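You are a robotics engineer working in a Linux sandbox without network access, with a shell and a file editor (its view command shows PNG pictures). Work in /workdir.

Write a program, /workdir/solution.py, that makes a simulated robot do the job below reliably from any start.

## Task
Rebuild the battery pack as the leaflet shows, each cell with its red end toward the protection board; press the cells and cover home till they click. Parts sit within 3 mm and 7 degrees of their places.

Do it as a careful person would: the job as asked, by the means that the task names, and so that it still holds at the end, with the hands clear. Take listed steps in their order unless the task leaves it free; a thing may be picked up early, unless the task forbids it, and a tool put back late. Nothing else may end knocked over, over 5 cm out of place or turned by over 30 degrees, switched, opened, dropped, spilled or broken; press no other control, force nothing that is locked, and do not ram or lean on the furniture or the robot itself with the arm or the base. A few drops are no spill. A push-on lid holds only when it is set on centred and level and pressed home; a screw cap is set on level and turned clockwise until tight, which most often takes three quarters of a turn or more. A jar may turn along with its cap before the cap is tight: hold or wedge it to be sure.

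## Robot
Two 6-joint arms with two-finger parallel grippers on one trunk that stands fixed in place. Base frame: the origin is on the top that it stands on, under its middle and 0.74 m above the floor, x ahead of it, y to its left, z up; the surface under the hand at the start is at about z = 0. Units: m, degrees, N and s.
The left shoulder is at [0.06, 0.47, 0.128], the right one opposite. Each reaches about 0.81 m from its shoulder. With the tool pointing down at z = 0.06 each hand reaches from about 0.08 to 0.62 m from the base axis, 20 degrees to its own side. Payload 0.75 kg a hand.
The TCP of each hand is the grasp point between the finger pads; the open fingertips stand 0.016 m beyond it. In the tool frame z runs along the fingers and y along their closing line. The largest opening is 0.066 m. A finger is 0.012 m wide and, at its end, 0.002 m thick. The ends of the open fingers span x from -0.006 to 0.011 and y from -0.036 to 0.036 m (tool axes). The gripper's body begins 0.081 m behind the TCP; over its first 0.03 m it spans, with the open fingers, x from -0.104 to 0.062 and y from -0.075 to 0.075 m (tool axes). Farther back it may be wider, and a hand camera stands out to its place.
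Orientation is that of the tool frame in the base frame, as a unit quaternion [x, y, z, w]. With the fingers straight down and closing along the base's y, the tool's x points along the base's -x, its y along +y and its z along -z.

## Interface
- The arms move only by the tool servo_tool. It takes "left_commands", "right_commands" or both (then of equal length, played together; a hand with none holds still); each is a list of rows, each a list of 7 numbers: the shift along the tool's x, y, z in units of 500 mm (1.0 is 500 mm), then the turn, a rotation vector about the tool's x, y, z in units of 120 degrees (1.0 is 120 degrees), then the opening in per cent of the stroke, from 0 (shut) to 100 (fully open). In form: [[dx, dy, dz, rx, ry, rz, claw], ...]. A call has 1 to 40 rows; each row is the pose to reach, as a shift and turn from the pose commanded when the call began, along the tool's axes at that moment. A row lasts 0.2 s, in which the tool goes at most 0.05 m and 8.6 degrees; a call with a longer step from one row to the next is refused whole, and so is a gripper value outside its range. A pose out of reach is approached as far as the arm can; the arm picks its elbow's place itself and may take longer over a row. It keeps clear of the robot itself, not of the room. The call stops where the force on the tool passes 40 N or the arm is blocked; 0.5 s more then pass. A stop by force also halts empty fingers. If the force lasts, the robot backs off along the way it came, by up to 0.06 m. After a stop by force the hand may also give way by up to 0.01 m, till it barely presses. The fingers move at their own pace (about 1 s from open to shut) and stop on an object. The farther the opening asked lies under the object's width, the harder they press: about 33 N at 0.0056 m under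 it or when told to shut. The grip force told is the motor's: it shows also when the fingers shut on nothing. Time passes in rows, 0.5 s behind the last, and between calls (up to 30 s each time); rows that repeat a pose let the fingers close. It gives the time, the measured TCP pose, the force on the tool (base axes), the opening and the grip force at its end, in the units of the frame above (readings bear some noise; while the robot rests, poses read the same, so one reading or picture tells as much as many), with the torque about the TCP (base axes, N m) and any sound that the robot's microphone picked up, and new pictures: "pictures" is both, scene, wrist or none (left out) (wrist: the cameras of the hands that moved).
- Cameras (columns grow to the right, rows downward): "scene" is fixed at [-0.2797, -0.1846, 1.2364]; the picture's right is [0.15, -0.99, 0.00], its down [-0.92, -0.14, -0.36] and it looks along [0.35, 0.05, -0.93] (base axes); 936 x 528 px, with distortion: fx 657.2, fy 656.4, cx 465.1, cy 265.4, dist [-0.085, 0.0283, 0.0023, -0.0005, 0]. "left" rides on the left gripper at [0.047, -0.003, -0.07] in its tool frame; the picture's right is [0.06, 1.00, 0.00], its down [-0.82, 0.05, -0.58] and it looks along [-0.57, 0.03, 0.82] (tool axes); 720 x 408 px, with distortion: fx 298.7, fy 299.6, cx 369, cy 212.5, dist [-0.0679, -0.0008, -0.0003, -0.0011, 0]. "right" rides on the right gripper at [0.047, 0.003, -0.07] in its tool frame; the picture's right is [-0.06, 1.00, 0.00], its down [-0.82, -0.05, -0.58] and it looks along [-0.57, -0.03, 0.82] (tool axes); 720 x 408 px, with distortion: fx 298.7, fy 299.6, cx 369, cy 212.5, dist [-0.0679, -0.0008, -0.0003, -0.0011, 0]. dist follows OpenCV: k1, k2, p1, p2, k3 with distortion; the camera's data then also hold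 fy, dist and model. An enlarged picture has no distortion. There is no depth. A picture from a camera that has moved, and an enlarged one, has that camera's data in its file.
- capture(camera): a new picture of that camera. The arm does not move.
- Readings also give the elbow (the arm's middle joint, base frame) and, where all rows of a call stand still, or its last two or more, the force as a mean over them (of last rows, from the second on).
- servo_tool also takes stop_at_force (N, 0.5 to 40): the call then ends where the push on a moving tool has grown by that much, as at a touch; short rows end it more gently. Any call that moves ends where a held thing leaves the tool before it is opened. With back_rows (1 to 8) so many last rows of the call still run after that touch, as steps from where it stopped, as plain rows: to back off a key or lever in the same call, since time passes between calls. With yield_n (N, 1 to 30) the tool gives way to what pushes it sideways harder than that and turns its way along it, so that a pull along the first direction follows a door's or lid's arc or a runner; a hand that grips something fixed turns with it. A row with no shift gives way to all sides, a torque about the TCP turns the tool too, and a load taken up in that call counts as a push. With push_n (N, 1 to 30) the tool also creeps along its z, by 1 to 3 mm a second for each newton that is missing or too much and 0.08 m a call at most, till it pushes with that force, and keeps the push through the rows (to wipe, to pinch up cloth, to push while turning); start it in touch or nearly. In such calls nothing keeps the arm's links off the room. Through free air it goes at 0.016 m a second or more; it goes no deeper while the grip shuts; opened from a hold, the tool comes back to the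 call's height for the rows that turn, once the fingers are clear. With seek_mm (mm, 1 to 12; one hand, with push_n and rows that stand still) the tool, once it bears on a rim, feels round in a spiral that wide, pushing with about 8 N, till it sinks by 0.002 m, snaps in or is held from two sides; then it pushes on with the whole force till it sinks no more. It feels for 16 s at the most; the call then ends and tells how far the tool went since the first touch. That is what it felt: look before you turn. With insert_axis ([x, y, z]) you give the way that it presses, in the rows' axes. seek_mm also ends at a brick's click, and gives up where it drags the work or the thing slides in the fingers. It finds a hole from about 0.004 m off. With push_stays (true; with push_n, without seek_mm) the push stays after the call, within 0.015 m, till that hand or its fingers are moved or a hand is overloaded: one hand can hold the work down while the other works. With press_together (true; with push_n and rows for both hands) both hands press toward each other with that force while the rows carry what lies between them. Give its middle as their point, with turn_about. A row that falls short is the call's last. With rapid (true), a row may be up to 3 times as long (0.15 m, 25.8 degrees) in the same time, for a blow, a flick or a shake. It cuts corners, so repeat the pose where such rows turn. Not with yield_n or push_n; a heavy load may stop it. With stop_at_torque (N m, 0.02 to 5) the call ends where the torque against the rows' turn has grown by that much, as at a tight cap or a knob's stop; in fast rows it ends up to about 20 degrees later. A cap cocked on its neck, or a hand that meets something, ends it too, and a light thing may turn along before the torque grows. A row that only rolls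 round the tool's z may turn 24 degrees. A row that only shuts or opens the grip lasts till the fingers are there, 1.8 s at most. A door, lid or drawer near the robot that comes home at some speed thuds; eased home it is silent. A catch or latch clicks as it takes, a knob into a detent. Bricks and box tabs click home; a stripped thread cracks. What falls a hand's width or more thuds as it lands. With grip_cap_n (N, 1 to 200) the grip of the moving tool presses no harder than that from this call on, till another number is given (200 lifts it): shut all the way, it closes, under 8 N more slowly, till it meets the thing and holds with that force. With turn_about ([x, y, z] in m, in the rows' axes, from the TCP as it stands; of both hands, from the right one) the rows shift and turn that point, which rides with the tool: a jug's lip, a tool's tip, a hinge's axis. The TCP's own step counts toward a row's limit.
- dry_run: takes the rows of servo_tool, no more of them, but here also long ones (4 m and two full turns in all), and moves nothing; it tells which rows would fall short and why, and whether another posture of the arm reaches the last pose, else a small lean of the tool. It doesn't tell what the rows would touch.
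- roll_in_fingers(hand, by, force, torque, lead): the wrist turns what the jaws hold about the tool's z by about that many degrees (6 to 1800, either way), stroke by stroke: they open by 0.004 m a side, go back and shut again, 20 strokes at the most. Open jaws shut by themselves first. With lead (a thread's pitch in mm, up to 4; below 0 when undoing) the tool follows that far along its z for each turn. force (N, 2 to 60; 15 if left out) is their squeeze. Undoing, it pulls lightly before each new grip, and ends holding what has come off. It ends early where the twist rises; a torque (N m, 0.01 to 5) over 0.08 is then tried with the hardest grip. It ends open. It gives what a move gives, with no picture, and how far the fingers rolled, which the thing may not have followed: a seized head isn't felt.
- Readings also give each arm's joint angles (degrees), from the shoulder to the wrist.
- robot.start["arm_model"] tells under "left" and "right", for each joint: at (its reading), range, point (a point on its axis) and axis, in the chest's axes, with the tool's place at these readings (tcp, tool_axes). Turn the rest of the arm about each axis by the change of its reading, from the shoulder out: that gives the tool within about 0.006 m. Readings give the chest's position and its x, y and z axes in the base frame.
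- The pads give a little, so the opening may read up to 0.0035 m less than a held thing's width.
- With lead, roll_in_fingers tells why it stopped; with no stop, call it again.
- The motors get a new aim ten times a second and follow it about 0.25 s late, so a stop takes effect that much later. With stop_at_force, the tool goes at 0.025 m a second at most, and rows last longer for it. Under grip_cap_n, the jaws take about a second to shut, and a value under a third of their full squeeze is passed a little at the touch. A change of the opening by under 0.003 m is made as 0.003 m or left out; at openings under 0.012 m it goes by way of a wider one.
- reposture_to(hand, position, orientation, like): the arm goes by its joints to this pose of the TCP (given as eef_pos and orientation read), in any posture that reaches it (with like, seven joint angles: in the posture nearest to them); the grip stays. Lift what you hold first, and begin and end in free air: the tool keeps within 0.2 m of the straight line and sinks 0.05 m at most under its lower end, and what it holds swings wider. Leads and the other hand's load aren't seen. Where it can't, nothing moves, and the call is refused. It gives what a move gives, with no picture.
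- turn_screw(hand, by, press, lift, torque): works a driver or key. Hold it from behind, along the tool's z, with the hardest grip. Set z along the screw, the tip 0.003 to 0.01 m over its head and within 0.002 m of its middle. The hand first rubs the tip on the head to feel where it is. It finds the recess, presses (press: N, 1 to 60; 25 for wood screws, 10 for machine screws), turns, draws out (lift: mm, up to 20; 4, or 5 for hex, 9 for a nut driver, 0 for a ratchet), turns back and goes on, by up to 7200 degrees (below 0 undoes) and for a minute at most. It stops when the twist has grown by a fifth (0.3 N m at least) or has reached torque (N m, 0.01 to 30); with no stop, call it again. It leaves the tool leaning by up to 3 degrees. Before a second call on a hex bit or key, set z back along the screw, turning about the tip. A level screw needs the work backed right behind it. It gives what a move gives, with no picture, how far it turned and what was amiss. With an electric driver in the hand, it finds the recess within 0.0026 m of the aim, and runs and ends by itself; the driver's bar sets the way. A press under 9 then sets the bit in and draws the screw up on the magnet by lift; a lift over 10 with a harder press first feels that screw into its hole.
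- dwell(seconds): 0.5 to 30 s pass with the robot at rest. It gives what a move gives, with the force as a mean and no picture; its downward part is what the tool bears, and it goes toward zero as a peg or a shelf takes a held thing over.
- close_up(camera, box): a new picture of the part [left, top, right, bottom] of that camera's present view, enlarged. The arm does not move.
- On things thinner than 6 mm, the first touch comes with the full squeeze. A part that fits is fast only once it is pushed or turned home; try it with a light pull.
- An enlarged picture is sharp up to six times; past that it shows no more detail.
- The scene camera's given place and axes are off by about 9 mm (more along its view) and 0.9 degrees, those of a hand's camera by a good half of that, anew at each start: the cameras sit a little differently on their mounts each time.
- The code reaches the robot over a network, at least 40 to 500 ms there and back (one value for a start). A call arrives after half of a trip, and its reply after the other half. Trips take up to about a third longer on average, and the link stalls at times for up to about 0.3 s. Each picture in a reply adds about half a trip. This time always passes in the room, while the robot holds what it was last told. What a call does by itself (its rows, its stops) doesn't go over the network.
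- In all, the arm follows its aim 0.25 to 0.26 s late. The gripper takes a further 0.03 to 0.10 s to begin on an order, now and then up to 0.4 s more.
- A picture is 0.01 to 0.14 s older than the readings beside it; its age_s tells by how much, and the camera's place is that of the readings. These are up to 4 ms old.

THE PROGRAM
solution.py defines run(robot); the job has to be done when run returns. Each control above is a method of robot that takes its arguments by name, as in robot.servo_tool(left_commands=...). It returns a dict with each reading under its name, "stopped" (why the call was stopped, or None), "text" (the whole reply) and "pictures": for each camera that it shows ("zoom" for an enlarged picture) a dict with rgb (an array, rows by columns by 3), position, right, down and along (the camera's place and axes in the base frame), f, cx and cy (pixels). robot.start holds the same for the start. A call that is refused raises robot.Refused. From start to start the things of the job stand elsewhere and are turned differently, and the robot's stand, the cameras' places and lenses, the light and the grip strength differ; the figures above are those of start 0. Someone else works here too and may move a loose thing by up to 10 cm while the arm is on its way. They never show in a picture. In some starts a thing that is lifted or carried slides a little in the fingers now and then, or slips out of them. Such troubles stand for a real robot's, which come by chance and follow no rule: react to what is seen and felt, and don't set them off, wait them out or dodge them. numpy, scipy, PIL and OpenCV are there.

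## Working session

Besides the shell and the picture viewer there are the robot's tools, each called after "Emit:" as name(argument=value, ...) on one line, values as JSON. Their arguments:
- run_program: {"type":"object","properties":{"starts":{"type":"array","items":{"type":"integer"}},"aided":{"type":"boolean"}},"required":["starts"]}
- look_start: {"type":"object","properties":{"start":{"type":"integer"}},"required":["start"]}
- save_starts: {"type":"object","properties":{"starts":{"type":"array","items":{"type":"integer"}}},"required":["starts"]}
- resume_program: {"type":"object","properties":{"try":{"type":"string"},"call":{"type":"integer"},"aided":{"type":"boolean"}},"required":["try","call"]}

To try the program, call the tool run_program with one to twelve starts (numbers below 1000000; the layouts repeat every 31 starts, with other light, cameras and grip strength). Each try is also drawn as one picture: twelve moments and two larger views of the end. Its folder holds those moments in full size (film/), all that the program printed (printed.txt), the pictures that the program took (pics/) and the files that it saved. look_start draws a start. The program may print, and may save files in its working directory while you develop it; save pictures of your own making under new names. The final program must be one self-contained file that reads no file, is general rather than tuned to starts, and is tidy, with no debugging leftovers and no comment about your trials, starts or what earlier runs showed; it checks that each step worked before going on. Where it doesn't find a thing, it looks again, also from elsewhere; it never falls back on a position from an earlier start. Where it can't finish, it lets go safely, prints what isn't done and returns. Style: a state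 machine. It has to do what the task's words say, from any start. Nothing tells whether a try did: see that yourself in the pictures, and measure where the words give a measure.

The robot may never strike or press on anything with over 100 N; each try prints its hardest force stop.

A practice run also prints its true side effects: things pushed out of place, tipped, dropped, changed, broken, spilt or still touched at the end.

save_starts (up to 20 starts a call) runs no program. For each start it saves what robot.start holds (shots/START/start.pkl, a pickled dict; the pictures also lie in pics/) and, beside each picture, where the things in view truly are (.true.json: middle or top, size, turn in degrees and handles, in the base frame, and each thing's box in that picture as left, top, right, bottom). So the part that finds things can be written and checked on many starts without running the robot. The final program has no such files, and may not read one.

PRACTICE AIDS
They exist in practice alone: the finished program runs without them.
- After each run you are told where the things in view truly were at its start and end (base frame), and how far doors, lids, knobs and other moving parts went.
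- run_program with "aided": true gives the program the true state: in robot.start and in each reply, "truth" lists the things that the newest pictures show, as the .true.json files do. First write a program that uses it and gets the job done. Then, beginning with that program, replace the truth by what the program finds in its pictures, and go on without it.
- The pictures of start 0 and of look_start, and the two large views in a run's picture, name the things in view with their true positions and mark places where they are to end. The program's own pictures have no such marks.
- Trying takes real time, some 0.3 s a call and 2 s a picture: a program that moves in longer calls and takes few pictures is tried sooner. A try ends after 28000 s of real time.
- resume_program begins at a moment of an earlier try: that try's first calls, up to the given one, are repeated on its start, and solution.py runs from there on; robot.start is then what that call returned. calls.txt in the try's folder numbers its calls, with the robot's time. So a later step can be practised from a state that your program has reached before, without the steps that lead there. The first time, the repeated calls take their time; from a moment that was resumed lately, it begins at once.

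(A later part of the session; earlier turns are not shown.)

```bash
cd /workdir; cat src/20_vision.py src/30_kin.py
```

```text
# ---------------------------------------------------------------- fitting outlines of known shapes to pictures

TINTS = {"red": (1, -1, 0), "green": (-0.5, 1, -0.5), "grey": (-1, 0, 1), "beige": (1, 0, -1), "dark": None, "light": None}
RISE = {"red": (-0.1, 0.2), "green": (-0.04, 0.08), "grey": (-0.03, 0.06), "beige": (-0.03, 0.06), "dark": (-0.04, 0.08), "light": (-0.04, 0.08)}


class View:
    """An undistorted picture with its lens, and the pose that its camera is said to have."""

    def __init__(self, rgb, f, centre, told):
        self.rgb, self.f, self.centre, self.told = np.asarray(rgb, np.float32), f, np.array(centre, float), told
        self.size = np.array(self.rgb.shape[1::-1])
        self.smooth = cv2.GaussianBlur(self.rgb, (0, 0), 0.6)

    @classmethod
    def of(cls, picture):
        axes = squared(np.c_[picture["right"], picture["down"], picture["along"]])
        told = pose(np.array(picture["position"]) * 1000, axes)
        return cls(picture["rgb"], float(picture["f"]), (picture["cx"], picture["cy"]), told)

    def pixels(self, points):
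        return points[..., :2] / np.maximum(points[..., 2:], 1.0) * self.f + self.centre

    def holds(self, pixels, border=2):
        return ((pixels > border) & (pixels < self.size - 1 - border)).all(-1)

    def sample(self, pixels, image=None):
        grid = np.asarray(pixels, np.float32)
        return cv2.remap(self.smooth if image is None else image, grid[..., 0], grid[..., 1], cv2.INTER_LINEAR,
                         borderMode=cv2.BORDER_REPLICATE)

    def levelled(self, camera, area, height, grain):
        """The picture that the camera would take looking straight down on an area, at 'grain' mm to the pixel."""
        (left, right), (near, far) = area
        x, y = np.meshgrid(np.arange(left, right, grain), np.arange(far, near, -grain))
        seen = move(inv(camera), np.stack([x, y, np.full_like(x, height)], -1))
        blur = max(0.4 * grain * self.f / np.median(np.linalg.norm(seen, axis=-1)), 0.3)
        rgb = self.sample(self.pixels(seen), cv2.GaussianBlur(self.rgb, (0, 0), blur))
        eye = camera[:3, 3]
        centre = (eye[0] - left) / grain, (far - eye[1]) / grain
        return View(rgb, (eye[2] - height) / grain, centre, pose(eye, turn(EX, 180)))


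def close_up(robot, camera, points=None):
    """A camera's whole view without distortion, or the part that holds some points given in the camera's frame."""
    lens = robot.start["pictures"][camera]
    size = np.array(lens["rgb"].shape[1::-1], float)
    corner, part = np.zeros(2), size
    if points is not None:
        flat = np.clip(points[:, :2] / np.maximum(points[:, 2:], 10), -1.3, 1.3)
        flat *= 1 + lens.get("dist", [0])[0] * (flat ** 2).sum(1, keepdims=True)
        pixels = np.clip(flat * lens["f"] + (lens["cx"], lens["cy"]), 0, size)
        part = size * np.clip((np.ptp(pixels, axis=0) / size).max(), 1 / 6, 1)
        corner = np.clip((pixels.min(0) + pixels.max(0) - part) / 2, 0, size - part)
    box = [int(round(edge)) for edge in (*corner, *(corner + part))]
    return View.of(robot.close_up(camera=camera, box=box)["pictures"]["zoom"])


def measure(rgb, tint):
    total = rgb.sum(-1)
    if tint in ("dark", "light"):
        return np.log(total + 40) * (0.2 if tint == "light" else -0.2)
    return rgb @ np.array(TINTS[tint], np.float32) / (total + 30)


def outline(view, solids, T, blockers=(), spacing=4.0):
    """Points on the visible outlines of solids at pose T in the camera's frame.

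    Gives rows of: the solid's number, its two corner numbers, the share along that edge; then points and directions.
    Blockers are solids in the camera's frame that may stand in the way."""
    eye = inv(T)[:3, 3]
    tags, points, tangents = [], [], []
    for k, solid in enumerate(solids):
        pairs = solid.edges(eye) if solid.tint else []
        if not len(pairs):
            continue
        a, b = solid.corners[pairs[:, 0]], solid.corners[pairs[:, 1]]
        ends = move(T, a), move(T, b)
        length = np.linalg.norm(view.pixels(ends[0]) - view.pixels(ends[1]), axis=1)
        total = np.cumsum(np.minimum(length, 1200)) / spacing
        count = np.diff(np.r_[0, np.round(total)]).astype(int)
        edge = np.repeat(np.arange(len(pairs)), count)
        share = (np.arange(len(edge)) - np.repeat(np.cumsum(count) - count, count) + 0.5) / count[edge]
        tags.append(np.c_[np.full(len(edge), k), pairs[edge], share])
        points.append(a[edge] + share[:, None] * (b - a)[edge])
        tangents.append(((b - a) / np.linalg.norm(b - a, axis=1, keepdims=True))[edge])
    if not tags:
        return np.zeros((0, 4)), np.zeros((0, 3)), np.zeros((0, 3))
    tags, points, tangents = np.vstack(tags), np.vstack(points), np.vstack(tangents)
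    seen = move(T, points)
    keep = (seen[:, 2] > 20) & view.holds(view.pixels(seen), 4)
    tags, points, tangents, seen = tags[keep], points[keep], tangents[keep], seen[keep]
    keep = np.ones(len(points), bool)
    for k, solid in enumerate(solids):
        if not solid.hollow:
            keep &= ~(solid.hides(eye, points, -0.05) & (tags[:, 0] != k))
    for solid in blockers:
        keep &= ~solid.hides(np.zeros(3), seen, 1.0)
    return tags[keep], points[keep], tangents[keep]


def match(view, solids, T, reach, blockers=(), spacing=4.0):
    """Looks across each outline point, up to 'reach' pixels, for the edge that belongs there."""
    tags, points, tangents = outline(view, solids, T, blockers, spacing)
    if not len(points):
        return tags, points, np.zeros((0, 2)), np.zeros((0, 2)), np.zeros(0)
    owner = tags[:, 0].astype(int)
    here = view.pixels(move(T, points))
    along = view.pixels(move(T, points + 0.1 * tangents)) - here
    along /= np.linalg.norm(along, axis=1, keepdims=True) + 1e-12
    inward = along[:, ::-1] * (1, -1)
    middles = np.array([s.rings[-1].mean(0) if s.only_top else s.middle for s in solids])
    inward *= np.sign(((view.pixels(move(T, middles))[owner] - here) * inward).sum(1))[:, None]
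    half = int(np.ceil(reach)) + 2
    across = np.arange(-half, half + 1)
    line = here[:, None] + across[None, :, None] * inward[:, None]
    colours = sum(view.sample(line + s * along[:, None]) for s in (-1.5, 0.0, 1.5)) / 3
    level = np.zeros(colours.shape[:2], np.float32)
    for tint in {solids[k].tint for k in set(owner)}:
        mine = np.array([s.tint == tint for s in solids])[owner]
        level[mine] = measure(colours[mine], tint)
    rise = (level[:, 2:] - level[:, :-2]) * view.holds(line[:, 1:-1], 1)
    inner = rise[:, 1:-1]
    peak = (inner >= rise[:, :-2]) & (inner >= rise[:, 2:])
    best = np.argmax(np.minimum(inner, 0.2) * peak * np.exp(-0.5 * (across[2:-2] / reach) ** 2), 1)
    rows = np.arange(len(best))
    strength = np.clip((inner[rows, best] - 0.015) / 0.03, 0, 1) * peak[rows, best]
    near = colours[rows[:, None], np.clip(best[:, None] + np.arange(-1, 6), 0, 2 * half)]
    return tags, points, inward, here + (across[2:-2][best] + steepest(near))[:, None] * inward, strength


def steepest(colours):
    """Where, from the middle of seven samples across an edge, the one colour turns fastest into the other."""
    mix = (colours * (colours[:, 5] - colours[:, 1])[:, None]).sum(-1)
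    rise = mix[:, 2:] - mix[:, :-2]
    best = np.argmax(rise[:, 1:4], 1)
    low, top, high = (rise[np.arange(len(best)), best + k] for k in range(3))
    return best - 1 + np.clip(0.5 * (low - high) / np.minimum(low - 2 * top + high, -1e-9), -0.5, 0.5)


class Fit:
    """The pose of a shape in the camera's frame, the share of its outline that was found, and how firm the pose is."""

    def __init__(self, T, found, owner, hinge, firmness):
        self.T, self.found, self.owner, self.hinge, self.firmness = T, found, owner, hinge, firmness
        self.count = len(found)
        self.support = float(found.mean()) if self.count else 0.0

    def good(self, support, count=40):
        return self.support >= support and self.count >= count


def fit_outline(views, solids, T, doubt, reaches, blockers=(), pivot=(0, 0, 0), spacing=4.0):
    """Refines a shape's pose. 'doubt' bounds it (mm and degrees, in the shape's axes about the pivot);
    'reaches' are the search widths of the rounds, in mm at the pivot."""
    hinge = pose(pivot)
    start = T
    stiffness = np.diag(1 / (np.array(doubt, float) * ([1] * 3 + [np.pi / 180] * 3)) ** 2)
    firmness = np.zeros((6, 6))
    for reach in reaches:
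        scale = 1 / max(np.linalg.norm(move(T, pivot)), 60)
        widths = [max(reach * view.f * scale, 2.0) for view in views]
        pairs = [match(view, solids, T, width, blockers, spacing) for view, width in zip(views, widths)]
        for narrow in (1.0, 0.7, 0.5, 0.35, 0.35):
            firmness, pull = np.zeros((6, 6)), np.zeros(6)
            for view, width, (_, points, inward, target, strength) in zip(views, widths, pairs):
                seen = move(T, points)
                miss = ((target - view.pixels(seen)) * inward).sum(1)
                bound = max(width * narrow, 1.3)
                weight = strength * np.clip(1 - (miss / bound) ** 2, 0, 1) ** 2 / max(bound, 2.0) ** 2
                slope = np.c_[inward, -(inward * seen[:, :2]).sum(1) / seen[:, 2]] * (view.f / seen[:, 2:])
                slope = slope @ T[:3, :3]
                J = np.c_[slope, np.cross(points - pivot, slope)]
                firmness += J.T @ (J * weight[:, None])
                pull += J.T @ (weight * miss)
            drift = unstep(inv(start @ hinge) @ T @ hinge)
            T = T @ hinge @ step(np.linalg.solve(firmness + stiffness, pull - stiffness @ drift)) @ inv(hinge)
    found, owner = [], []
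    for view in views:
        width = max(0.5 * view.f / max(np.linalg.norm(move(T, pivot)), 60), 1.2)
        tags, points, inward, target, strength = match(view, solids, T, 2 * width, blockers, spacing)
        miss = ((target - view.pixels(move(T, points))) * inward).sum(1)
        found.append((np.abs(miss) < width) & (strength > 0.25))
        owner.append(tags[:, 0].astype(int))
    return Fit(T, np.concatenate(found), np.concatenate(owner), hinge, firmness)


def tint_maps(image, solids, blur):
    return {tint: cv2.GaussianBlur(measure(image, tint).astype(np.float32), (0, 0), blur)
            for tint in {s.tint for s in solids} if tint}


def probes(view, solids, T, width, blockers=(), spacing=8.0):
    """Outline points with the image offset that leads 'width' mm inward from each, and their tints."""
    tags, points, tangents = outline(view, solids, T, blockers, spacing)
    owner = tags[:, 0].astype(int)
    seen = move(T, points)
    here = view.pixels(seen)
    along = view.pixels(move(T, points + 0.1 * tangents)) - here
    inward = along[:, ::-1] * (1, -1) / (np.linalg.norm(along, axis=1, keepdims=True) + 1e-12)
    middles = np.array([s.rings[-1].mean(0) if s.only_top else s.middle for s in solids])
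    inward *= np.sign(((view.pixels(move(T, middles))[owner] - here) * inward).sum(1))[:, None]
    return points, inward * np.maximum(width * view.f / seen[:, 2:], 1.2), np.array([s.tint for s in solids])[owner]


def slide(view, solids, T, shifts, turns=(0,), lifts=(0,), pitch=2.0, blockers=(), pivot=(0, 0, 0)):
    """Tries a shape at a grid of places round T (in its own x and y, up to 'shifts' mm) and gives the best."""
    pixel = view.f / max(np.linalg.norm(move(T, pivot)), 60)
    points, inward, tints = probes(view, solids, T, 0.8 * pitch, blockers, max(3 * pixel, 4))
    if len(points) < 10:
        return T
    maps = tint_maps(view.rgb, solids, max(0.45 * pitch * pixel, 0.6))
    grid = np.stack(np.meshgrid(*[np.arange(-s, s + 0.01, pitch) for s in shifts], [0.0]), -1).reshape(-1, 3)
    best = (-np.inf, T)
    for angle in turns:
        for lift in lifts:
            base = T @ pose(np.add(pivot, (0, 0, lift)), turn(EZ, angle)) @ pose(np.negative(pivot))
            at = view.pixels(move(base, points)[None] + (grid @ base[:3, :3].T)[:, None])
            score = np.zeros(len(grid))
            for tint in set(tints):
                mine = tints == tint
                rise = (view.sample(at[:, mine] + inward[mine], maps[tint])
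                        - view.sample(at[:, mine] - inward[mine], maps[tint]))
                score += (np.clip(rise, -0.05, 0.15) * view.holds(at[:, mine])).sum(1)
            if score.max() > best[0]:
                best = (score.max(), base @ pose(grid[score.argmax()]))
    return best[1]




def hunt(view, camera, solids, area, height, grain, headings, count):
    """The likeliest poses of a shape that lies at some height in an area of the frame in which the camera is given."""
    pad = int(max(np.linalg.norm(solid.corners, axis=1).max() for solid in solids) * 1.7 / grain) + 3
    (left, right), (near, far) = area
    flat = view.levelled(camera, np.add(area, (-pad * grain, pad * grain)), height, grain)
    maps = tint_maps(flat.rgb, solids, 0.7)
    columns, rows = flat.size - 2 * pad
    middle = left + columns // 2 * grain, far - rows // 2 * grain, height
    best, angles = np.zeros((rows, columns), np.float32), np.zeros((rows, columns))
    for angle in headings:
        T = inv(flat.told) @ pose(middle, turn(EZ, angle))
        points, inward, tints = probes(flat, solids, T, 1.3 * grain, spacing=2.5)
        at = flat.pixels(move(T, points)) - (columns // 2, rows // 2)
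        pairs = np.clip(np.round(np.c_[at + inward, at - inward]), 0, 2 * pad).astype(int)
        score = np.ones_like(best)
        for tint, level in maps.items():
            total = np.zeros_like(best)
            mine = pairs[tints == tint]
            mine = mine[::len(mine) // 40 + 1]
            for a, b, c, d in mine:
                total += np.clip(level[b:b + rows, a:a + columns] - level[d:d + rows, c:c + columns], *RISE[tint])
            score *= np.maximum(total, 0) / (max(len(mine), 1) * RISE[tint][1])
        angles[score > best], best = angle, np.maximum(score, best)
    peaks = np.argwhere((best == ndimage.maximum_filter(best, 7)) & (best > 0))
    peaks = peaks[np.argsort(-best[tuple(peaks.T)])[:count]]
    return [(best[row, column], pose((left + column * grain, far - row * grain, height), turn(EZ, angles[row, column])))
            for row, column in peaks]
# ---------------------------------------------------------------- arm kinematics

MOVING = [0, 1, 3, 4, 5, 6]
WAIST_LIMIT = 76.4  # beyond it the arm would meet the robot's body
ELBOW_LIMIT = 18.0  # below it the arm is stretched
MARGINS = np.array([0.7, 3, 4, 5, 2.5, 4])  # degrees that each joint is to keep from its ends


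def spin(axis, angles):
    """Rotation matrices about one axis, for any array of angles in radians."""
    cross = np.cross(np.eye(3), axis)
    angles = np.asarray(angles)[..., None, None]
    return np.eye(3) + np.sin(angles) * cross + (1 - np.cos(angles)) * (cross @ cross)


def apply(matrices, vectors):
    return np.einsum("...ij,...j->...i", matrices, vectors)


def angle_about(axis, u, v):
    return np.arctan2(np.cross(u, v) @ axis, (u * v).sum(-1) - (u @ axis) * (v @ axis))


class Chain:
    """The six joints of an arm, as the robot's model tells them. Angles in degrees, places in the base frame."""

    def __init__(self, model, start):
        chest = pose(np.array(start["chest position"]) * 1000, squared(np.array(start["chest axes"], float).T))
        self.zero = np.array(model["at"], float)[MOVING]
        self.limits = np.array(model["range"], float)[MOVING]
        self.limits[0], self.limits[2, 0] = (-WAIST_LIMIT, WAIST_LIMIT), ELBOW_LIMIT
        self.points = move(chest, np.array(model["point"])[MOVING] * 1000)
        self.axes = np.array([chest[:3, :3] @ unit(model["axis"][k]) for k in MOVING])
        self.tool = chest @ pose(np.array(model["tcp"]) * 1000, squared(np.array(model["tool_axes"], float).T))

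    def at(self, q):
        """The tool's poses for any array of joint angles."""
        angles = np.radians(q - self.zero)
        T = np.tile(self.tool, angles.shape[:-1] + (1, 1))
        for k in reversed(range(6)):
            T[..., :3, 3] -= self.points[k]
            T[..., :3, :] = spin(self.axes[k], angles[..., k]) @ T[..., :3, :]
            T[..., :3, 3] += self.points[k]
        return T

    def jacobian(self, q):
        """The tool's shift (mm) and turn (radians) per degree of each joint."""
        here, *there = self.at(q + np.vstack([np.zeros(6), 0.1 * np.eye(6)]))
        return 10 * np.array([np.r_[T[:3, 3] - here[:3, 3], rotvec(T[:3, :3] @ here[:3, :3].T)] for T in there]).T

    def solve(self, T):
        """Joint angles for any array of tool poses, whatever their limits; not a number where out of reach."""
        a, (_, shoulder, elbow, _, wrist, _) = self.axes, self.points
        whole = T @ inv(self.tool)
        aim = apply(whole[..., :3, :3], wrist) + whole[..., :3, 3] - shoulder
        upper, lower = elbow - shoulder, wrist - elbow
        waist = angle_about(a[0], upper + lower, aim)
        aim = apply(spin(a[0], -waist), aim)
        cosine = ((aim ** 2).sum(-1) - upper @ upper - lower @ lower) / (2 * np.sqrt((upper @ upper) * (lower @ lower)))
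        bent = angle_about(a[2], upper, lower)
        bend = np.sign(bent) * np.arccos(np.where(np.abs(cosine) < 1, cosine, np.nan)) - bent
        lift = angle_about(a[1], upper + apply(spin(a[2], bend), lower), aim)
        rest = spin(a[2], -bend) @ spin(a[1], -lift) @ spin(a[0], -waist) @ whole[..., :3, :3]
        pointing, cocked = apply(rest, a[5]), angle_about(a[4], a[3], a[5])
        pitch = np.sign(cocked) * np.arccos(np.clip(pointing @ a[3], -1, 1)) - cocked
        twist = angle_about(a[3], apply(spin(a[4], pitch), a[5]), pointing)
        roll = angle_about(a[5], a[4], apply(spin(a[4], -pitch) @ spin(a[3], -twist) @ rest, a[4]))
        q = self.zero + np.degrees(np.stack([waist, lift, bend, twist, pitch, roll], -1))
        return (q + 180) % 360 - 180

    def room(self, q):
        """How many margins are left to the nearest joint's end; below zero also where out of reach."""
        left = np.minimum(q - self.limits[:, 0], self.limits[:, 1] - q)
        return np.nan_to_num((left / MARGINS).min(-1), nan=-90.0)
```

```bash
cd /workdir; cat src/40_arm.py src/50_plan.py
```

```text
# ---------------------------------------------------------------- moving an arm with soft, sticky joints

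ROW_UNITS = np.array([1 / 500] * 3 + [np.degrees(1) / 120] * 3)
DEGREES = np.array([1] * 3 + [np.pi / 180] * 3)
PLAY = np.array([0.23, 0.62, 0.24, 0.12, 0.1, 0.25])  # degrees by which friction keeps each joint behind its aim
STIFFNESS = np.array([43, 350, 340, 12, 40, 12])  # N m a radian


class Arm:
    """One arm. 'q' holds the joints' readings and 'aim' the angles commanded; true poses are in the work frame."""

    def __init__(self, robot, side):
        self.robot, self.side = robot, side
        self.sign = 1 if side == "right" else -1
        self.chain = Chain(robot.start["arm_model"][side], robot.start)
        self.base, self.offsets = np.eye(4), np.zeros(6)
        self.read(robot.start)
        self.told_mount = self.mount = inv(self.chain.at(self.q)) @ View.of(robot.start["pictures"][side]).told
        self.aim, self.way, self.play = self.chain.zero.copy(), np.zeros(6), PLAY.copy()
        self.opening = STROKE
        self.clicked = self.parked = False

    def read(self, reply):
        """Takes the readings in; the TCP's place refines the rounded angles."""
        rounded = np.array(reply[f"{self.side}_joint angles"], float)[MOVING]
        J = self.chain.jacobian(rounded)[:3]
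        miss = np.array(reply[f"{self.side}_eef_pos"]) * 1000 - self.chain.at(rounded)[:3, 3]
        self.q = rounded + J.T @ np.linalg.solve(J @ J.T + 3 * np.eye(3), miss)
        self.width = reply[f"{self.side}_gripper_width"] * 1000

    def tool(self, q=None):
        return self.base @ self.chain.at((self.q if q is None else q) + self.offsets)

    def camera(self):
        return self.tool() @ self.mount

    def solve(self, T):
        return self.chain.solve(inv(self.base) @ T) - self.offsets

    def rows(self, aims):
        here = inv(self.chain.at(self.aim))
        rows = [[*map(float, unstep(here @ T) * ROW_UNITS), 100 * self.opening / STROKE] for T in self.chain.at(aims)]
        return {f"{self.side}_commands": rows}

    def reaches(self, path):
        """Whether the robot would let the arm take a path of joint angles."""
        aims = path[np.linspace(0, len(path) - 1, min(len(path), 40)).astype(int)] + self.aim - self.q
        return "short" not in self.robot.dry_run(**self.rows(aims))["text"]

    def send(self, aims):
        """Plays one row for each set of angles; tells whether all of them were played."""
        reply = self.robot.servo_tool(**self.rows(np.array(aims)))
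        self.read(reply)
        self.clicked |= "snap" in reply["text"] or "click" in reply["text"]
        whole = not reply["stopped"] and "short" not in reply["text"]
        self.aim = np.array(aims[-1]) if whole else self.q + self.way * self.play
        return whole

    def follow(self, path):
        """Leads the readings along a path of joint angles, crossing each joint's play wherever it turns back."""
        if not np.isfinite(path).all():
            return False
        lead, last, aims = self.aim - self.q, self.q, []
        for q in path:
            way = np.where(np.abs(q - last) > 0.06, np.sign(q - last), 0)
            lead = lead + np.where(way != 0, way - self.way, 0) * self.play
            self.way, last = np.where(way != 0, way, self.way), np.where(way != 0, q, last)
            aims.append(np.clip(last + lead, *self.chain.limits.T))
        aims.append(aims[-1])
        return all(self.send(part) for part in np.array_split(aims, -(-len(aims) // 20)))

    def nudge(self, q):
        """A small step, from which the arm learns the play of the joints that turn back."""
        before, lead, way = self.q, self.aim - self.q, self.way
        whole = self.follow([q])
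        turned = (self.way * way < 0) & whole
        felt = 0.47 * self.way * (self.aim - self.q - lead)
        felt = np.where(np.abs(self.q - before) > 0.12, felt, np.maximum(1.15 * felt, self.play))
        self.play = np.where(turned, np.clip(0.7 * self.play + 0.3 * felt, 0.5 * PLAY, 1.8 * PLAY), self.play)

    def correction(self, miss, care):
        """The step of waist, shoulder and elbow that promises the least miss; a joint that turns back is less sure."""
        J = care[:, None] * (self.base[:3, :3] @ self.chain.jacobian(self.q)[:3])
        best = (np.sum((care * miss) ** 2), np.zeros(6))
        for joints in ([0], [1], [2], [0, 1], [0, 2], [1, 2], [0, 1, 2]):
            change = np.zeros(6)
            change[joints] = np.linalg.lstsq(J[:, joints], care * miss, rcond=None)[0]
            scatter = np.where(change != 0, 0.055 + 0.2 * self.play * (change * self.way < 0), 0)
            cost = np.sum((care * miss - J @ change) ** 2) + np.sum((J * scatter) ** 2)
            if cost < best[0] and np.abs(change[joints]).min() > 0.06:
                best = (cost, change)
        return best[1]

    def settle(self, T, across=0.8, height=1.2, angle=1.2, tries=6):
        """Corrects what friction and sag have left of the way to a nearby pose; tells whether it got there."""
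        care = across / np.array([across, across, height])
        for attempt in range(tries + 1):
            miss, turned = move(T, TIP) - move(self.tool(), TIP), gap(self.tool(), T)[1]
            if np.linalg.norm(care * miss) < across and turned < angle:
                return True
            change = self.solve(T) - self.q if turned > angle else self.correction(miss, care)
            if attempt == tries or not 0 < np.abs(change).max() < 8:
                return False
            self.nudge(self.q + change)

    def bear(self, load):
        """The lead of each joint, in degrees, that makes the tool press down with a force."""
        J = self.chain.jacobian(self.q)
        return -load * J[2] * np.degrees(1) ** 2 / 1000 / STIFFNESS

    def line(self, *poses, pace=8.0):
        """Joint angles along the straight ways through some poses."""
        steps = []
        for here, there in zip((self.tool(), *poses), poses):
            distance, angle = gap(here, there)
            count = int(max(distance / pace, angle / 4)) + 1
            steps += [blend(here, there, share) for share in np.linspace(0, 1, count + 1)[1:]]
        return self.solve(np.array(steps))

    def glide(self, *poses, pace=8.0):
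        return self.follow(self.line(*poses, pace=pace))

    def sweep(self, path):
        """Follows a long path in steps that fit a row, starting and ending gently."""
        poses = self.tool(path)
        gaps = np.array([gap(A, B) for A, B in zip(poses, poses[1:])])
        marks = np.r_[0, np.cumsum((gaps / (28, 6)).max(1) + 1e-6)]
        count = int(marks[-1]) + 1
        stops = np.r_[0.4, np.arange(1, count), count - 0.35, count - 0.1, count] * marks[-1] / count
        return self.follow(np.stack([np.interp(stops, marks, joint) for joint in path.T], 1))

    def grip(self, opening):
        self.opening = opening
        return self.send([self.aim] * 2)

    def look(self, points=None):
        """A picture of the hand's camera, enlarged to some points of the work frame if given."""
        return close_up(self.robot, self.side, None if points is None else move(inv(self.camera()), points))

    def blinds(self):
        """The fingers in the camera's frame."""
        return [solid.at(inv(self.mount)) for solid in fingers(self.width)]


class Calibration:
    """Works out where the base stands, and each arm's joint offsets and camera mount, from what the hands see."""

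    DOUBT = np.r_[15, 15, 0.5, 0.05, 0.05, 1.5, np.tile([2.0] * 6 + [5.0] * 3 + [0.5] * 3, 2)]
    FLOOR = np.diag((np.array([0.35] * 3 + [0.12] * 3) * DEGREES) ** 2)

    def __init__(self, arms, base):
        self.arms, self.base = arms, base
        self.sights, self.tips = [], {}
        self.x = np.zeros(len(self.DOUBT))
        self.adopt(self.x)

    def adopt(self, x):
        for arm, own in zip(self.arms, x[6:].reshape(2, 12)):
            arm.base = self.base @ step(x[:6] * DEGREES)
            arm.offsets, arm.mount = own[:6], arm.told_mount @ step(own[6:] * DEGREES)

    def add(self, arm, fit):
        spread = np.linalg.inv(fit.firmness + 1e-4 * np.eye(6)) + self.FLOOR
        self.sights.append((arm, arm.q, inv(fit.T @ fit.hinge), fit.hinge, np.linalg.inv(np.linalg.cholesky(spread))))
        self.solve()

    def add_tip(self, arm, seen):
        if seen is not None:
            self.tips[arm] = seen
            self.solve()

    def misses(self, x):
        self.adopt(x)
        sights = [weight @ unstep(seen @ inv(arm.tool(q) @ arm.mount) @ hinge) for arm, q, seen, hinge, weight in self.sights]
        tips = [(move(inv(arm.mount), TIP) - seen) / 0.15 for arm, seen in self.tips.items()]
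        return np.concatenate([x / self.DOUBT, *sights, *tips])

    def solve(self):
        self.x = least_squares(self.misses, self.x, loss="soft_l1", f_scale=2.0, x_scale=self.DOUBT, max_nfev=15,
                               ftol=1e-4).x
        self.adopt(self.x)


# ---------------------------------------------------------------- choosing grips, ways into seats, and routes

HOVER = 42.0  # the hand looks at a part from this far before it takes hold
LIFT = 45.0
SLACK = 7.0  # by how much the fingers open wider than a part
PITCHES = np.arange(-40, 41, 8)
FAR = 15.0  # clearances count up to here
RELAY = 40.0  # the cost of putting a part down on its way, to take a better hold


def grips(width, height, depth, offsets, yaws=(0, 180), cost=0.0):
    """Poses of the tool in a part's frame, each with the width that it holds and its cost."""
    return [(hand((offset, 0, height), yaw, pitch) @ pose((0, 0, depth)), width, cost + (offset / 10) ** 2)
            for yaw in yaws for pitch in PITCHES for offset in offsets]


class Kind:
    """A sort of part: its looks, its bulk, the height of its origin as it lies, and the ways to take hold of it."""

    def __init__(self, name, solids, bulk, rest, options, leans=(0,)):
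        self.name, self.solids, self.bulk, self.rest = name, solids, bulk, rest
        self.grips, self.widths, self.costs = map(np.array, zip(*options))
        self.leans = np.array([pose(axes=turn(EX, lean)) for lean in leans])
        self.round = len(leans) > 1
        self.points = np.vstack([np.linspace(a, b, int(np.linalg.norm(b - a) / 12) + 2)
                                 for solid in bulk for a, b in solid.corners[solid.all_edges()]])


CELLS = Kind("cell", CELL, [rod([(-32.5, 9.4), (32.5, 9.4)], sides=8)], 9.1,
             grips(18, 0, 7, (0, -8, 8, -16, 16, -24, 24)), np.arange(-48, 49, 6))
PCBS = Kind("protection board", PCB, PCB[:2], 0.0, grips(9.7, 9, 0, (0,)) + grips(22, 9, 0, (0,), (-90, 90), 2.0))
COVERS = Kind("cover", COVER, COVER[:1], 0.0, grips(58, 6, 0, (0, -12, 12, -24, 24, -40, 40)))


class Part:
    def __init__(self, kind, T):
        self.kind, self.T = kind, unrolled(T) if kind.round else T

    def bulk(self):
        return [solid.at(self.T) for solid in self.kind.bulk]


def unrolled(T, up=EZ):
    """A round part's pose, turned about its x so that its z points up as far as it can."""
    across = unit(np.cross(up, T[:3, 0]))
    return pose(T[:3, 3], np.c_[T[:3, 0], across, np.cross(T[:3, 0], across)])


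class Seat:
    """A place for a part. Each of its ways is a row of the part's poses: it hovers at the first, and is in free air
    for the first 'free' of them. Laid in, it stands no more than 'proud' above its pose; pressed, it has a 'top'."""

    def __init__(self, name, kind, stage, poses, ways, free, proud, top=None):
        self.name, self.kind, self.stage, self.poses, self.ways = name, kind, stage, poses, np.array(ways)
        self.free, self.proud, self.top = free, proud, top
        self.filled, self.tries = False, 0


def straight_ways(poses, heights):
    return [[raised(T, height) for height in heights] for T in poses]


def cell_ways(x, y):
    """A cell goes in with one end low, is slid till that end meets its contact, and is then laid level."""
    steps = ((-1.5, 58, 8), (-1.5, 49, 8), (-1.5, 41.5, 8), (3.5, 41.5, 8), (2.5, 35, 0), (0.5, 28, 0))
    return [[pose((x + end * shift, y, z), turn(EY, end * slope) @ turn(EX, lean)) for shift, z, slope in steps]
            for end in SIDES for lean in range(-24, 25, 6)]


def leaflet_seats():
    """The seats in the leaflet's order: the board, the far row of cells, the near row, the cover."""
    pegs, lid = [pose((104.2, 0, 18.5), turn(EZ, side * 90)) for side in SIDES], [pose((0, 0, 19))]
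    cells = [Seat(f"cell {k + 1} of the {row} row", CELLS, stage, [pose((x, y, 26))], cell_ways(x, y), 3, 10.0, 33.0)
             for stage, row, y in ((1, "far", ROW_Y), (2, "near", -ROW_Y)) for k, x in enumerate(SLOT_X)]
    return [Seat("protection board", PCBS, 0, pegs, straight_ways(pegs, (26, 11, 8, -3)), 3, 2.5), *cells,
            Seat("cover", COVERS, 3, lid, straight_ways(lid, (36, 22, 14, 9, -3)), 4, 3.5, 37.5)]


def floor(place):
    """The height at which things lie at a place: in the shell, on the kit board or on the table."""
    x, y = np.abs(place[:2])
    return 21.0 if x < 121 and y < 29 else 5.0 if x < 220 and y < 120 else 0.0


def clearance(solids, poses, points):
    """For each of an array of poses, how near the points that ride on it come to any of the solids."""
    flat = poses.reshape(-1, 4, 4).astype(np.float32)
    placed = points.astype(np.float32) @ flat[:, :3, :3].transpose(0, 2, 1) + flat[:, None, :3, 3]
    placed = np.ascontiguousarray(placed.reshape(-1, 3).T)
    least = np.full(placed.shape[1], FAR)
    low, high = placed.min(1, initial=1e9), placed.max(1, initial=-1e9)
    for solid in solids:
        start, end = solid.corners.min(0) - FAR, solid.corners.max(0) + FAR
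        if (start < high).all() and (end > low).all():
            near = np.flatnonzero(placed[2] < end[2])
            near = near[((placed[:, near].T > start) & (placed[:, near].T < end)).all(1)]
            least[near] = np.minimum(least[near], solid.depth(placed[:, near].T))
    return least.reshape(len(flat), len(points)).min(1).reshape(poses.shape[:-2])


def tilt(poses):
    return np.degrees(np.arccos(np.clip(-poses[..., 2, 2], -1, 1)))


def crowding(room, comfort, least):
    """The cost of a clearance."""
    return np.where(room > least, 6 * np.maximum(1 - room / comfort, 0) ** 2, np.inf)


class Bench:
    """What stands where, and what the hands can do about it."""

    def __init__(self, arms):
        self.arms, self.seats, self.loose, self.fixtures = arms, leaflet_seats(), [], {}
        self.barred = []

    def placed(self):
        return [Part(seat.kind, seat.poses[0]) for seat in self.seats if seat.filled]

    def wanted(self, kind):
        return sum(seat.kind is kind and not seat.filled for seat in self.seats)

    def obstacles(self, but=None):
        parts = [solid for part in self.loose + self.placed() if part is not but for solid in part.bulk()]
        fixtures = [solid for solids in self.fixtures.values() for solid in solids]
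        return parts + fixtures + UPRIGHTS + [solid.at(self.arms[0].base) for solid in ROBOT]

    def strain(self, arm, poses):
        """The cost of poses that bring a joint near its end, or that are like one which the robot would not reach."""
        room = arm.chain.room(arm.solve(poses))
        for owner, T in self.barred:
            if owner is arm:
                room[np.abs((poses - T)[..., :3, :] * (60, 60, 60, 1)).max((-1, -2)) < 10] = 0
        return np.where(room > 1, np.maximum(3 - room, 0) ** 2, np.inf)

    def grasps(self, part):
        """The tool's poses for each lean and grip of a part, and what they cost each arm."""
        kind = part.kind
        poses = part.T @ kind.leans[:, None] @ kind.grips
        cost = np.where(tilt(poses) < 54, (tilt(poses) / 15) ** 2 + kind.costs, np.inf)
        obstacles = self.obstacles(part)
        for width in set(kind.widths):
            mine = np.isfinite(cost) & (kind.widths == width)
            shut, opened = hand_points(width), hand_points(min(width + SLACK, STROKE))
            chosen, back = poses[mine], np.zeros(mine.sum())
            for _ in range(6):
                blocked = (clearance(GROUND, chosen, shut[:8]) < 0.6) | (clearance(GROUND, chosen, opened[:8]) < -1.8)
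                chosen[blocked] = chosen[blocked] @ pose((0, 0, -1))
                back += blocked
            extra = np.where(back < 6, back ** 2 / 6, np.inf)
            sound = np.isfinite(extra)
            extra[sound] += (crowding(clearance(obstacles, chosen[sound], opened), 6, -1)
                             + crowding(clearance(GROUND, chosen[sound], opened[24:]), 3, -1))
            poses[mine] = chosen
            cost[mine] += extra
        course = np.array([poses, poses @ pose((0, 0, -HOVER)), raised(poses, LIFT)])
        return poses, {arm: cost + self.strain(arm, course).max(0) for arm in self.arms}

    def layings(self, seat, holds, widths, but=None):
        """What each way into a seat costs each arm, for each of some poses of the tool in the part's frame."""
        course = seat.ways[:, None, [0, 2, -1]] @ holds[:, None]
        cost = (tilt(course).max(-1) / 12) ** 2
        for width in set(widths):
            mine = (widths == width) & (cost < 20)
            room = clearance(self.obstacles(but), raised(course[mine][:, -1], 2), hand_points(min(width + 5, STROKE)))
            cost[mine] += crowding(room, 2, -1)
        cost[cost >= 20] = np.inf
        return {arm: cost + self.strain(arm, course).max(-1) for arm in self.arms}

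    def best(self, part, grasps, seat, layings):
        """The cheapest plan for one part and one seat."""
        poses, costs = grasps
        plans = []
        for arm in self.arms:
            total = costs[arm] + np.minimum(layings[arm].min(0), RELAY)
            lean, grip = np.unravel_index(total.argmin(), total.shape)
            plans.append(Plan(total[lean, grip], arm, part, seat, poses[lean, grip], part.kind.widths[grip]))
        return min(plans, key=lambda plan: plan.cost)

    def plans(self):
        """Shares the loose parts out among the empty seats; gives the plans for the next stage, the best first."""
        first = next(seat for seat in self.seats if not seat.filled)
        kind = first.kind
        seats = [seat for seat in self.seats if seat.kind is kind and not seat.filled]
        grasps = {part: self.grasps(part) for part in self.loose if part.kind is kind}
        layings = {seat: self.layings(seat, kind.grips, kind.widths) for seat in seats}
        table = [[self.best(part, grasps[part], seat, layings[seat]) for seat in seats] for part in grasps]
        costs = np.reshape([min(plan.cost, 100) * (1.05 if plan.seat.stage == first.stage else 1)
                            for row in table for plan in row], (-1, len(seats)))
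        shared = [table[row][column] for row, column in zip(*linear_sum_assignment(costs))]
        return sorted((plan for plan in shared if plan.seat.stage == first.stage), key=lambda plan: plan.cost)

    def replan(self, plan):
        """The best plan for the same part and seat, now that the part is known better; a grip like the last is favoured."""
        poses, costs = self.grasps(plan.part)
        change = np.abs((poses - plan.grasp)[..., :3, :] * (60, 60, 60, 1)).max((-1, -2))
        costs = {arm: cost + np.minimum(change / 12, 2) + 2 * (arm is not plan.arm) for arm, cost in costs.items()}
        kind = plan.part.kind
        return self.best(plan.part, (poses, costs), plan.seat, self.layings(plan.seat, kind.grips, kind.widths, plan.part))

    def cheapest(self, poses, costs, opening, arms):
        """Of some poses of an empty hand, the best one that is clear, and the arm for it."""
        room = clearance(self.obstacles() + GROUND, poses, hand_points(opening))
        totals = np.array([costs + crowding(room, FAR, 5) + self.strain(arm, poses) + 2 * arm.parked for arm in arms])
        number, index = np.unravel_index(totals.argmin(), totals.shape)
        return (arms[number], poses[index]) if np.isfinite(totals.min()) else (None, None)

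    def vantage(self, point, distance):
        """An arm and a pose from which its camera sees a point from above, clear of the fingers."""
        poses = np.array([hand((0, 0, 0), *angles) for angles in product(range(0, 360, 45), *[range(-30, 31, 15)] * 2)])
        cameras = poses @ self.arms[0].mount
        rays = cameras[:, :3, :3] @ unit((0, -0.3, 1))
        poses[:, :3, 3] += point - distance * rays - cameras[:, :3, 3]
        return self.cheapest(poses, (tilt(poses) / 20) ** 2 + 12 * (1 + rays[:, 2]), STROKE, self.arms)

    def resting_place(self, plan, hold):
        """The held part's pose at a free, flat spot from which one of the hands can bring it to its seat."""
        kind = plan.part.kind
        spots = np.array([pose((x, y, kind.rest + floor((x, y))), turn(EZ, yaw))
                          for x, y, yaw in product(range(-280, 301, 30), range(-200, 101, 30), range(0, 360, 45))])
        flat = np.array([len({floor(corner) for corner in move(T, kind.bulk[0].corners)}) == 1 for T in spots])
        spots = spots[flat & (clearance(GROUND, raised(spots, 2), kind.points) > 1)
                      & (clearance(self.obstacles(), spots, kind.points) > 12)]
        central = kind.costs == 0
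        layings = self.layings(plan.seat, kind.grips[central], kind.widths[central])
        again = spots[:, None] @ kind.grips[central]
        onward = np.min([self.strain(arm, again) + (tilt(again) / 15) ** 2 + layings[arm].min(0) for arm in self.arms],
                        (0, 2))
        poses = spots[:, None] @ kind.leans
        cost = (np.minimum(onward, RELAY) + np.linalg.norm((spots - plan.arm.tool())[:, :3, 3], axis=1) / 100)[:, None]
        cost = cost + (tilt(poses @ hold) / 15) ** 2 + self.strain(plan.arm, poses @ hold)
        cost += self.strain(plan.arm, raised(poses @ hold, LIFT))
        sound, points = np.isfinite(cost), hand_points(min(plan.width + SLACK, STROKE))
        cost[sound] += (crowding(clearance(self.obstacles(), poses[sound] @ hold, points), 10, 3)
                        + crowding(clearance(GROUND, poses[sound] @ hold, points), 1, -2.5))
        return poses.reshape(-1, 4, 4)[cost.argmin()] if np.isfinite(cost.min(initial=np.inf)) else None

    def route(self, arm, goal, load):
        """Joint angles on the way to a posture: even in the joints, bowed up or aside as far as it takes to be clear."""
        solids = self.obstacles() + GROUND
        points = np.vstack([hand_points(max(arm.width, arm.opening)), load])
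        shares = np.linspace(0, 1, 49)
        even = arm.tool(arm.q + shares[:, None] * (goal - arm.q))
        need = min(10, *clearance(solids, even[[0, -1]], points)) - 1
        bow = np.sin(np.minimum(2 * np.minimum(shares, 1 - shares) / 0.6, 1) * np.pi / 2)
        best = (min(need, 0), None)
        for aside, up in sorted(product((0, -30, 30, -70, 70, -120), (0, 12, 25, 45, 80, 130)), key=np.linalg.norm):
            poses = even.copy()
            poses[:, 1:3, 3] += np.outer(bow, (aside, up))
            path = arm.solve(poses)
            reached = arm.chain.room(path).min() > min(0.3, *arm.chain.room(path[[0, -1]])) - 0.01
            if reached and np.abs(np.diff(path, axis=0)).max() < 20:
                room = clearance(solids, poses, points).min()
                if room > need:
                    return path
                best = max(best, (room, path), key=lambda option: option[0])
        return best[1]


class Plan:
    """An arm takes a part at a pose of the tool, across some width, and brings it to a seat."""

    def __init__(self, cost, arm, part, seat, grasp, width):
        self.cost, self.arm, self.part, self.seat, self.grasp, self.width = cost, arm, part, seat, grasp, width
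```

```bash
cd /workdir; cat src/60_sight.py
```

```text
# ---------------------------------------------------------------- recognising things

TABLE = ((-340, 400), (-330, 240))
# For each kind: the grain of the search in mm, its step in degrees, and how much of the outlines of its
# first two solids has to be found.
SEARCH = {CELLS: (2.0, 10, (0.5, 0.5)), COVERS: (4.0, 4, (0.45, 0.3)), PCBS: (1.5, 10, (0.7, 0.3))}
# In the shell a cell's red end lies against red contacts, so only its green body is fitted there.
BODIES = {CELLS: [CELL[0], Solid(CELL[1].rings)], PCBS: PCB, COVERS: COVER}


def surround(T, solids, margin):
    """The corners of a box round a shape at a pose."""
    corners = np.vstack([solid.corners for solid in solids])
    return move(T, block(*np.c_[corners.min(0) - (margin, margin, 0), corners.max(0) + (margin, margin, 0)]).corners)


def area_corners(area):
    return block(*area, (0, 40)).corners


def convincing(fit, kind):
    shares = [fit.found[fit.owner == k] for k in range(2)]
    return all(len(share) > 7 and share.mean() >= least for share, least in zip(shares, SEARCH[kind][2]))


def find_shell(view, camera, area):
    """The shell's pose in the camera's frame; it lies across the robot's front."""
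    fits = [fit_outline([view], SHELL + [KIT_BOARD], inv(camera) @ T, [10, 10, 8, 0.7, 0.7, 4], [6, 4, 3, 2], spacing=3)
            for _, T in hunt(view, camera, JIG, area, 0, 3.0, np.arange(-105, -74, 3), 3)]
    fits = [fit for fit in fits if fit.found[fit.owner < len(SHELL)].mean() > 0.6]
    return max(fits, key=lambda fit: fit.support).T if fits else None


def find_fixture(view, camera, solids, area):
    """The pose of a large thing that stands on the table, or None."""
    fits = [fit_outline([view], solids, inv(camera) @ T, [10, 10, 0.5, 0.1, 0.1, 3], [8, 6, 4, 3], spacing=3)
            for _, T in hunt(view, camera, solids, area, 0, 3.0, np.arange(-12, 12.1, 1.5), 5)]
    best = max(fits, key=lambda fit: fit.support, default=None)
    return camera @ best.T if best and best.good(0.3) else None


def find_parts(view, camera, kind, area, count, blinds=(), depth=1.0):
    """The parts of a kind that a picture shows in an area, the surest first; 'depth' is the doubt about their height."""
    grain, angle, _ = SEARCH[kind]
    height, eye, parts = kind.rest + 3, camera[:3, 3], []
    for _, T in hunt(view, camera, kind.solids[:2], area, height, grain, np.arange(0, 360, angle), count):
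        T = pose((eye - T[:3, 3]) * (kind.rest + floor(T[:3, 3]) - height) / (eye[2] - height)) @ T
        fit = fit_outline([view], kind.solids, inv(camera) @ T, [6, 6, depth, 0.5, depth, 6], [4, 3, 2, 1.5], blinds,
                          spacing=2)
        if convincing(fit, kind):
            parts.append(Part(kind, camera @ fit.T))
    return parts


def refine_part(view, camera, part, blinds):
    """A part's pose from a close picture, or None if it isn't near where it was thought to be."""
    kind, fits = part.kind, []
    for lifts in ((-4, 0, 4), (8, 12, 16, 20), (-8, -12)):
        T = slide(view, kind.solids, inv(camera) @ part.T, (12, 12), (-8, -4, 0, 4, 8), lifts, 2, blinds)
        fits.append(fit_outline([view], kind.solids, T, [6, 6, 6, 0.5 if kind.round else 6, 6, 6], [4, 3, 2, 1, 1, 0.7],
                                blinds, spacing=3))
        if fits[-1].support > 0.7:
            break
    fits = [fit for fit in fits if convincing(fit, kind)]
    return camera @ max(fits, key=lambda fit: fit.support).T if fits else None


def refine_held(view, arm, kind, held):
    """A held part's pose in the tool's frame, where it may have slid or swung between the fingers; or None."""
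    solids, blinds, fits = BODIES[kind], arm.blinds(), []
    for swing in (None, 0, -12, 12, -25, 25):
        T = inv(arm.mount) @ pose(TIP, turn(EY, swing or 0)) @ pose(-TIP) @ held
        if swing is not None:
            T = slide(view, solids, T, (14, 2), (0,), (-8, -4, 0, 4), 2, blinds)
        fits.append(fit_outline([view], solids, T, [4, 2, 4, 0.5 if kind.round else 4, 6, 3], [3, 2, 1.5, 1, 0.7],
                                blinds, spacing=3))
        if fits[-1].good(0.7):
            break
    best = max(fits, key=lambda fit: fit.support)
    return arm.mount @ best.T if best.good(0.45) else None


def fit_shell(view, arm, placed=(), search=0, load=()):
    """The shell in a hand's picture, looked for up to 'search' mm from where the arm's readings put it."""
    solids = SHELL + [solid.at(part.T) for part in placed for solid in BODIES[part.kind]]
    camera, blinds = arm.camera(), arm.blinds() + list(load)
    ray = camera[:3, :3] @ (0, -0.4, 1)
    pivot = np.array([np.clip(camera[0, 3] + ray[0] * (15 - camera[2, 3]) / ray[2], -110, 110), 0, 15])
    if not search:
        return fit_outline([view], solids, inv(camera), [2] * 3 + [0.6] * 3, [3, 2, 1.5, 1, 1], blinds, pivot)
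    T = slide(view, solids, inv(camera), (search, search), (-4, 0, 4), np.linspace(-1, 1, 5) * min(search / 2, 16), 3.0,
              blinds, pivot)
    return fit_outline([view], solids, T, [15] * 3 + [5] * 3, [8, 8, 6, 4, 2, 1, 1], blinds, pivot, 5)


def fit_fingertips(views, arm):
    """The middle between the fingertips in the camera's frame, or None."""
    solids = fingers(arm.width)
    T = slide(views[-1], solids, inv(arm.mount), (13.5, 13.5), (0,), np.arange(-14, 14.1, 2), 1.5, pivot=TIP)
    fit = fit_outline(views, solids, T, [5, 5, 5, 0.3, 0.3, 0.5], [3, 2, 1, 0.7], pivot=TIP, spacing=2)
    return move(fit.T, TIP) if fit.good(0.4) else None


def sits(view, camera, seat, blinds):
    """Whether a picture shows a part of the right kind, the right way round, in a seat."""
    home = inv(camera) @ seat.poses[0]
    fit = fit_outline([view], BODIES[seat.kind], home, [2, 2, 1.5, 2, 2, 2], [2, 1.5, 1, 1], blinds, spacing=2)
    distance, angle = gap(home, fit.T)
    return fit.good(0.55) and distance < 3 and angle < 5
```

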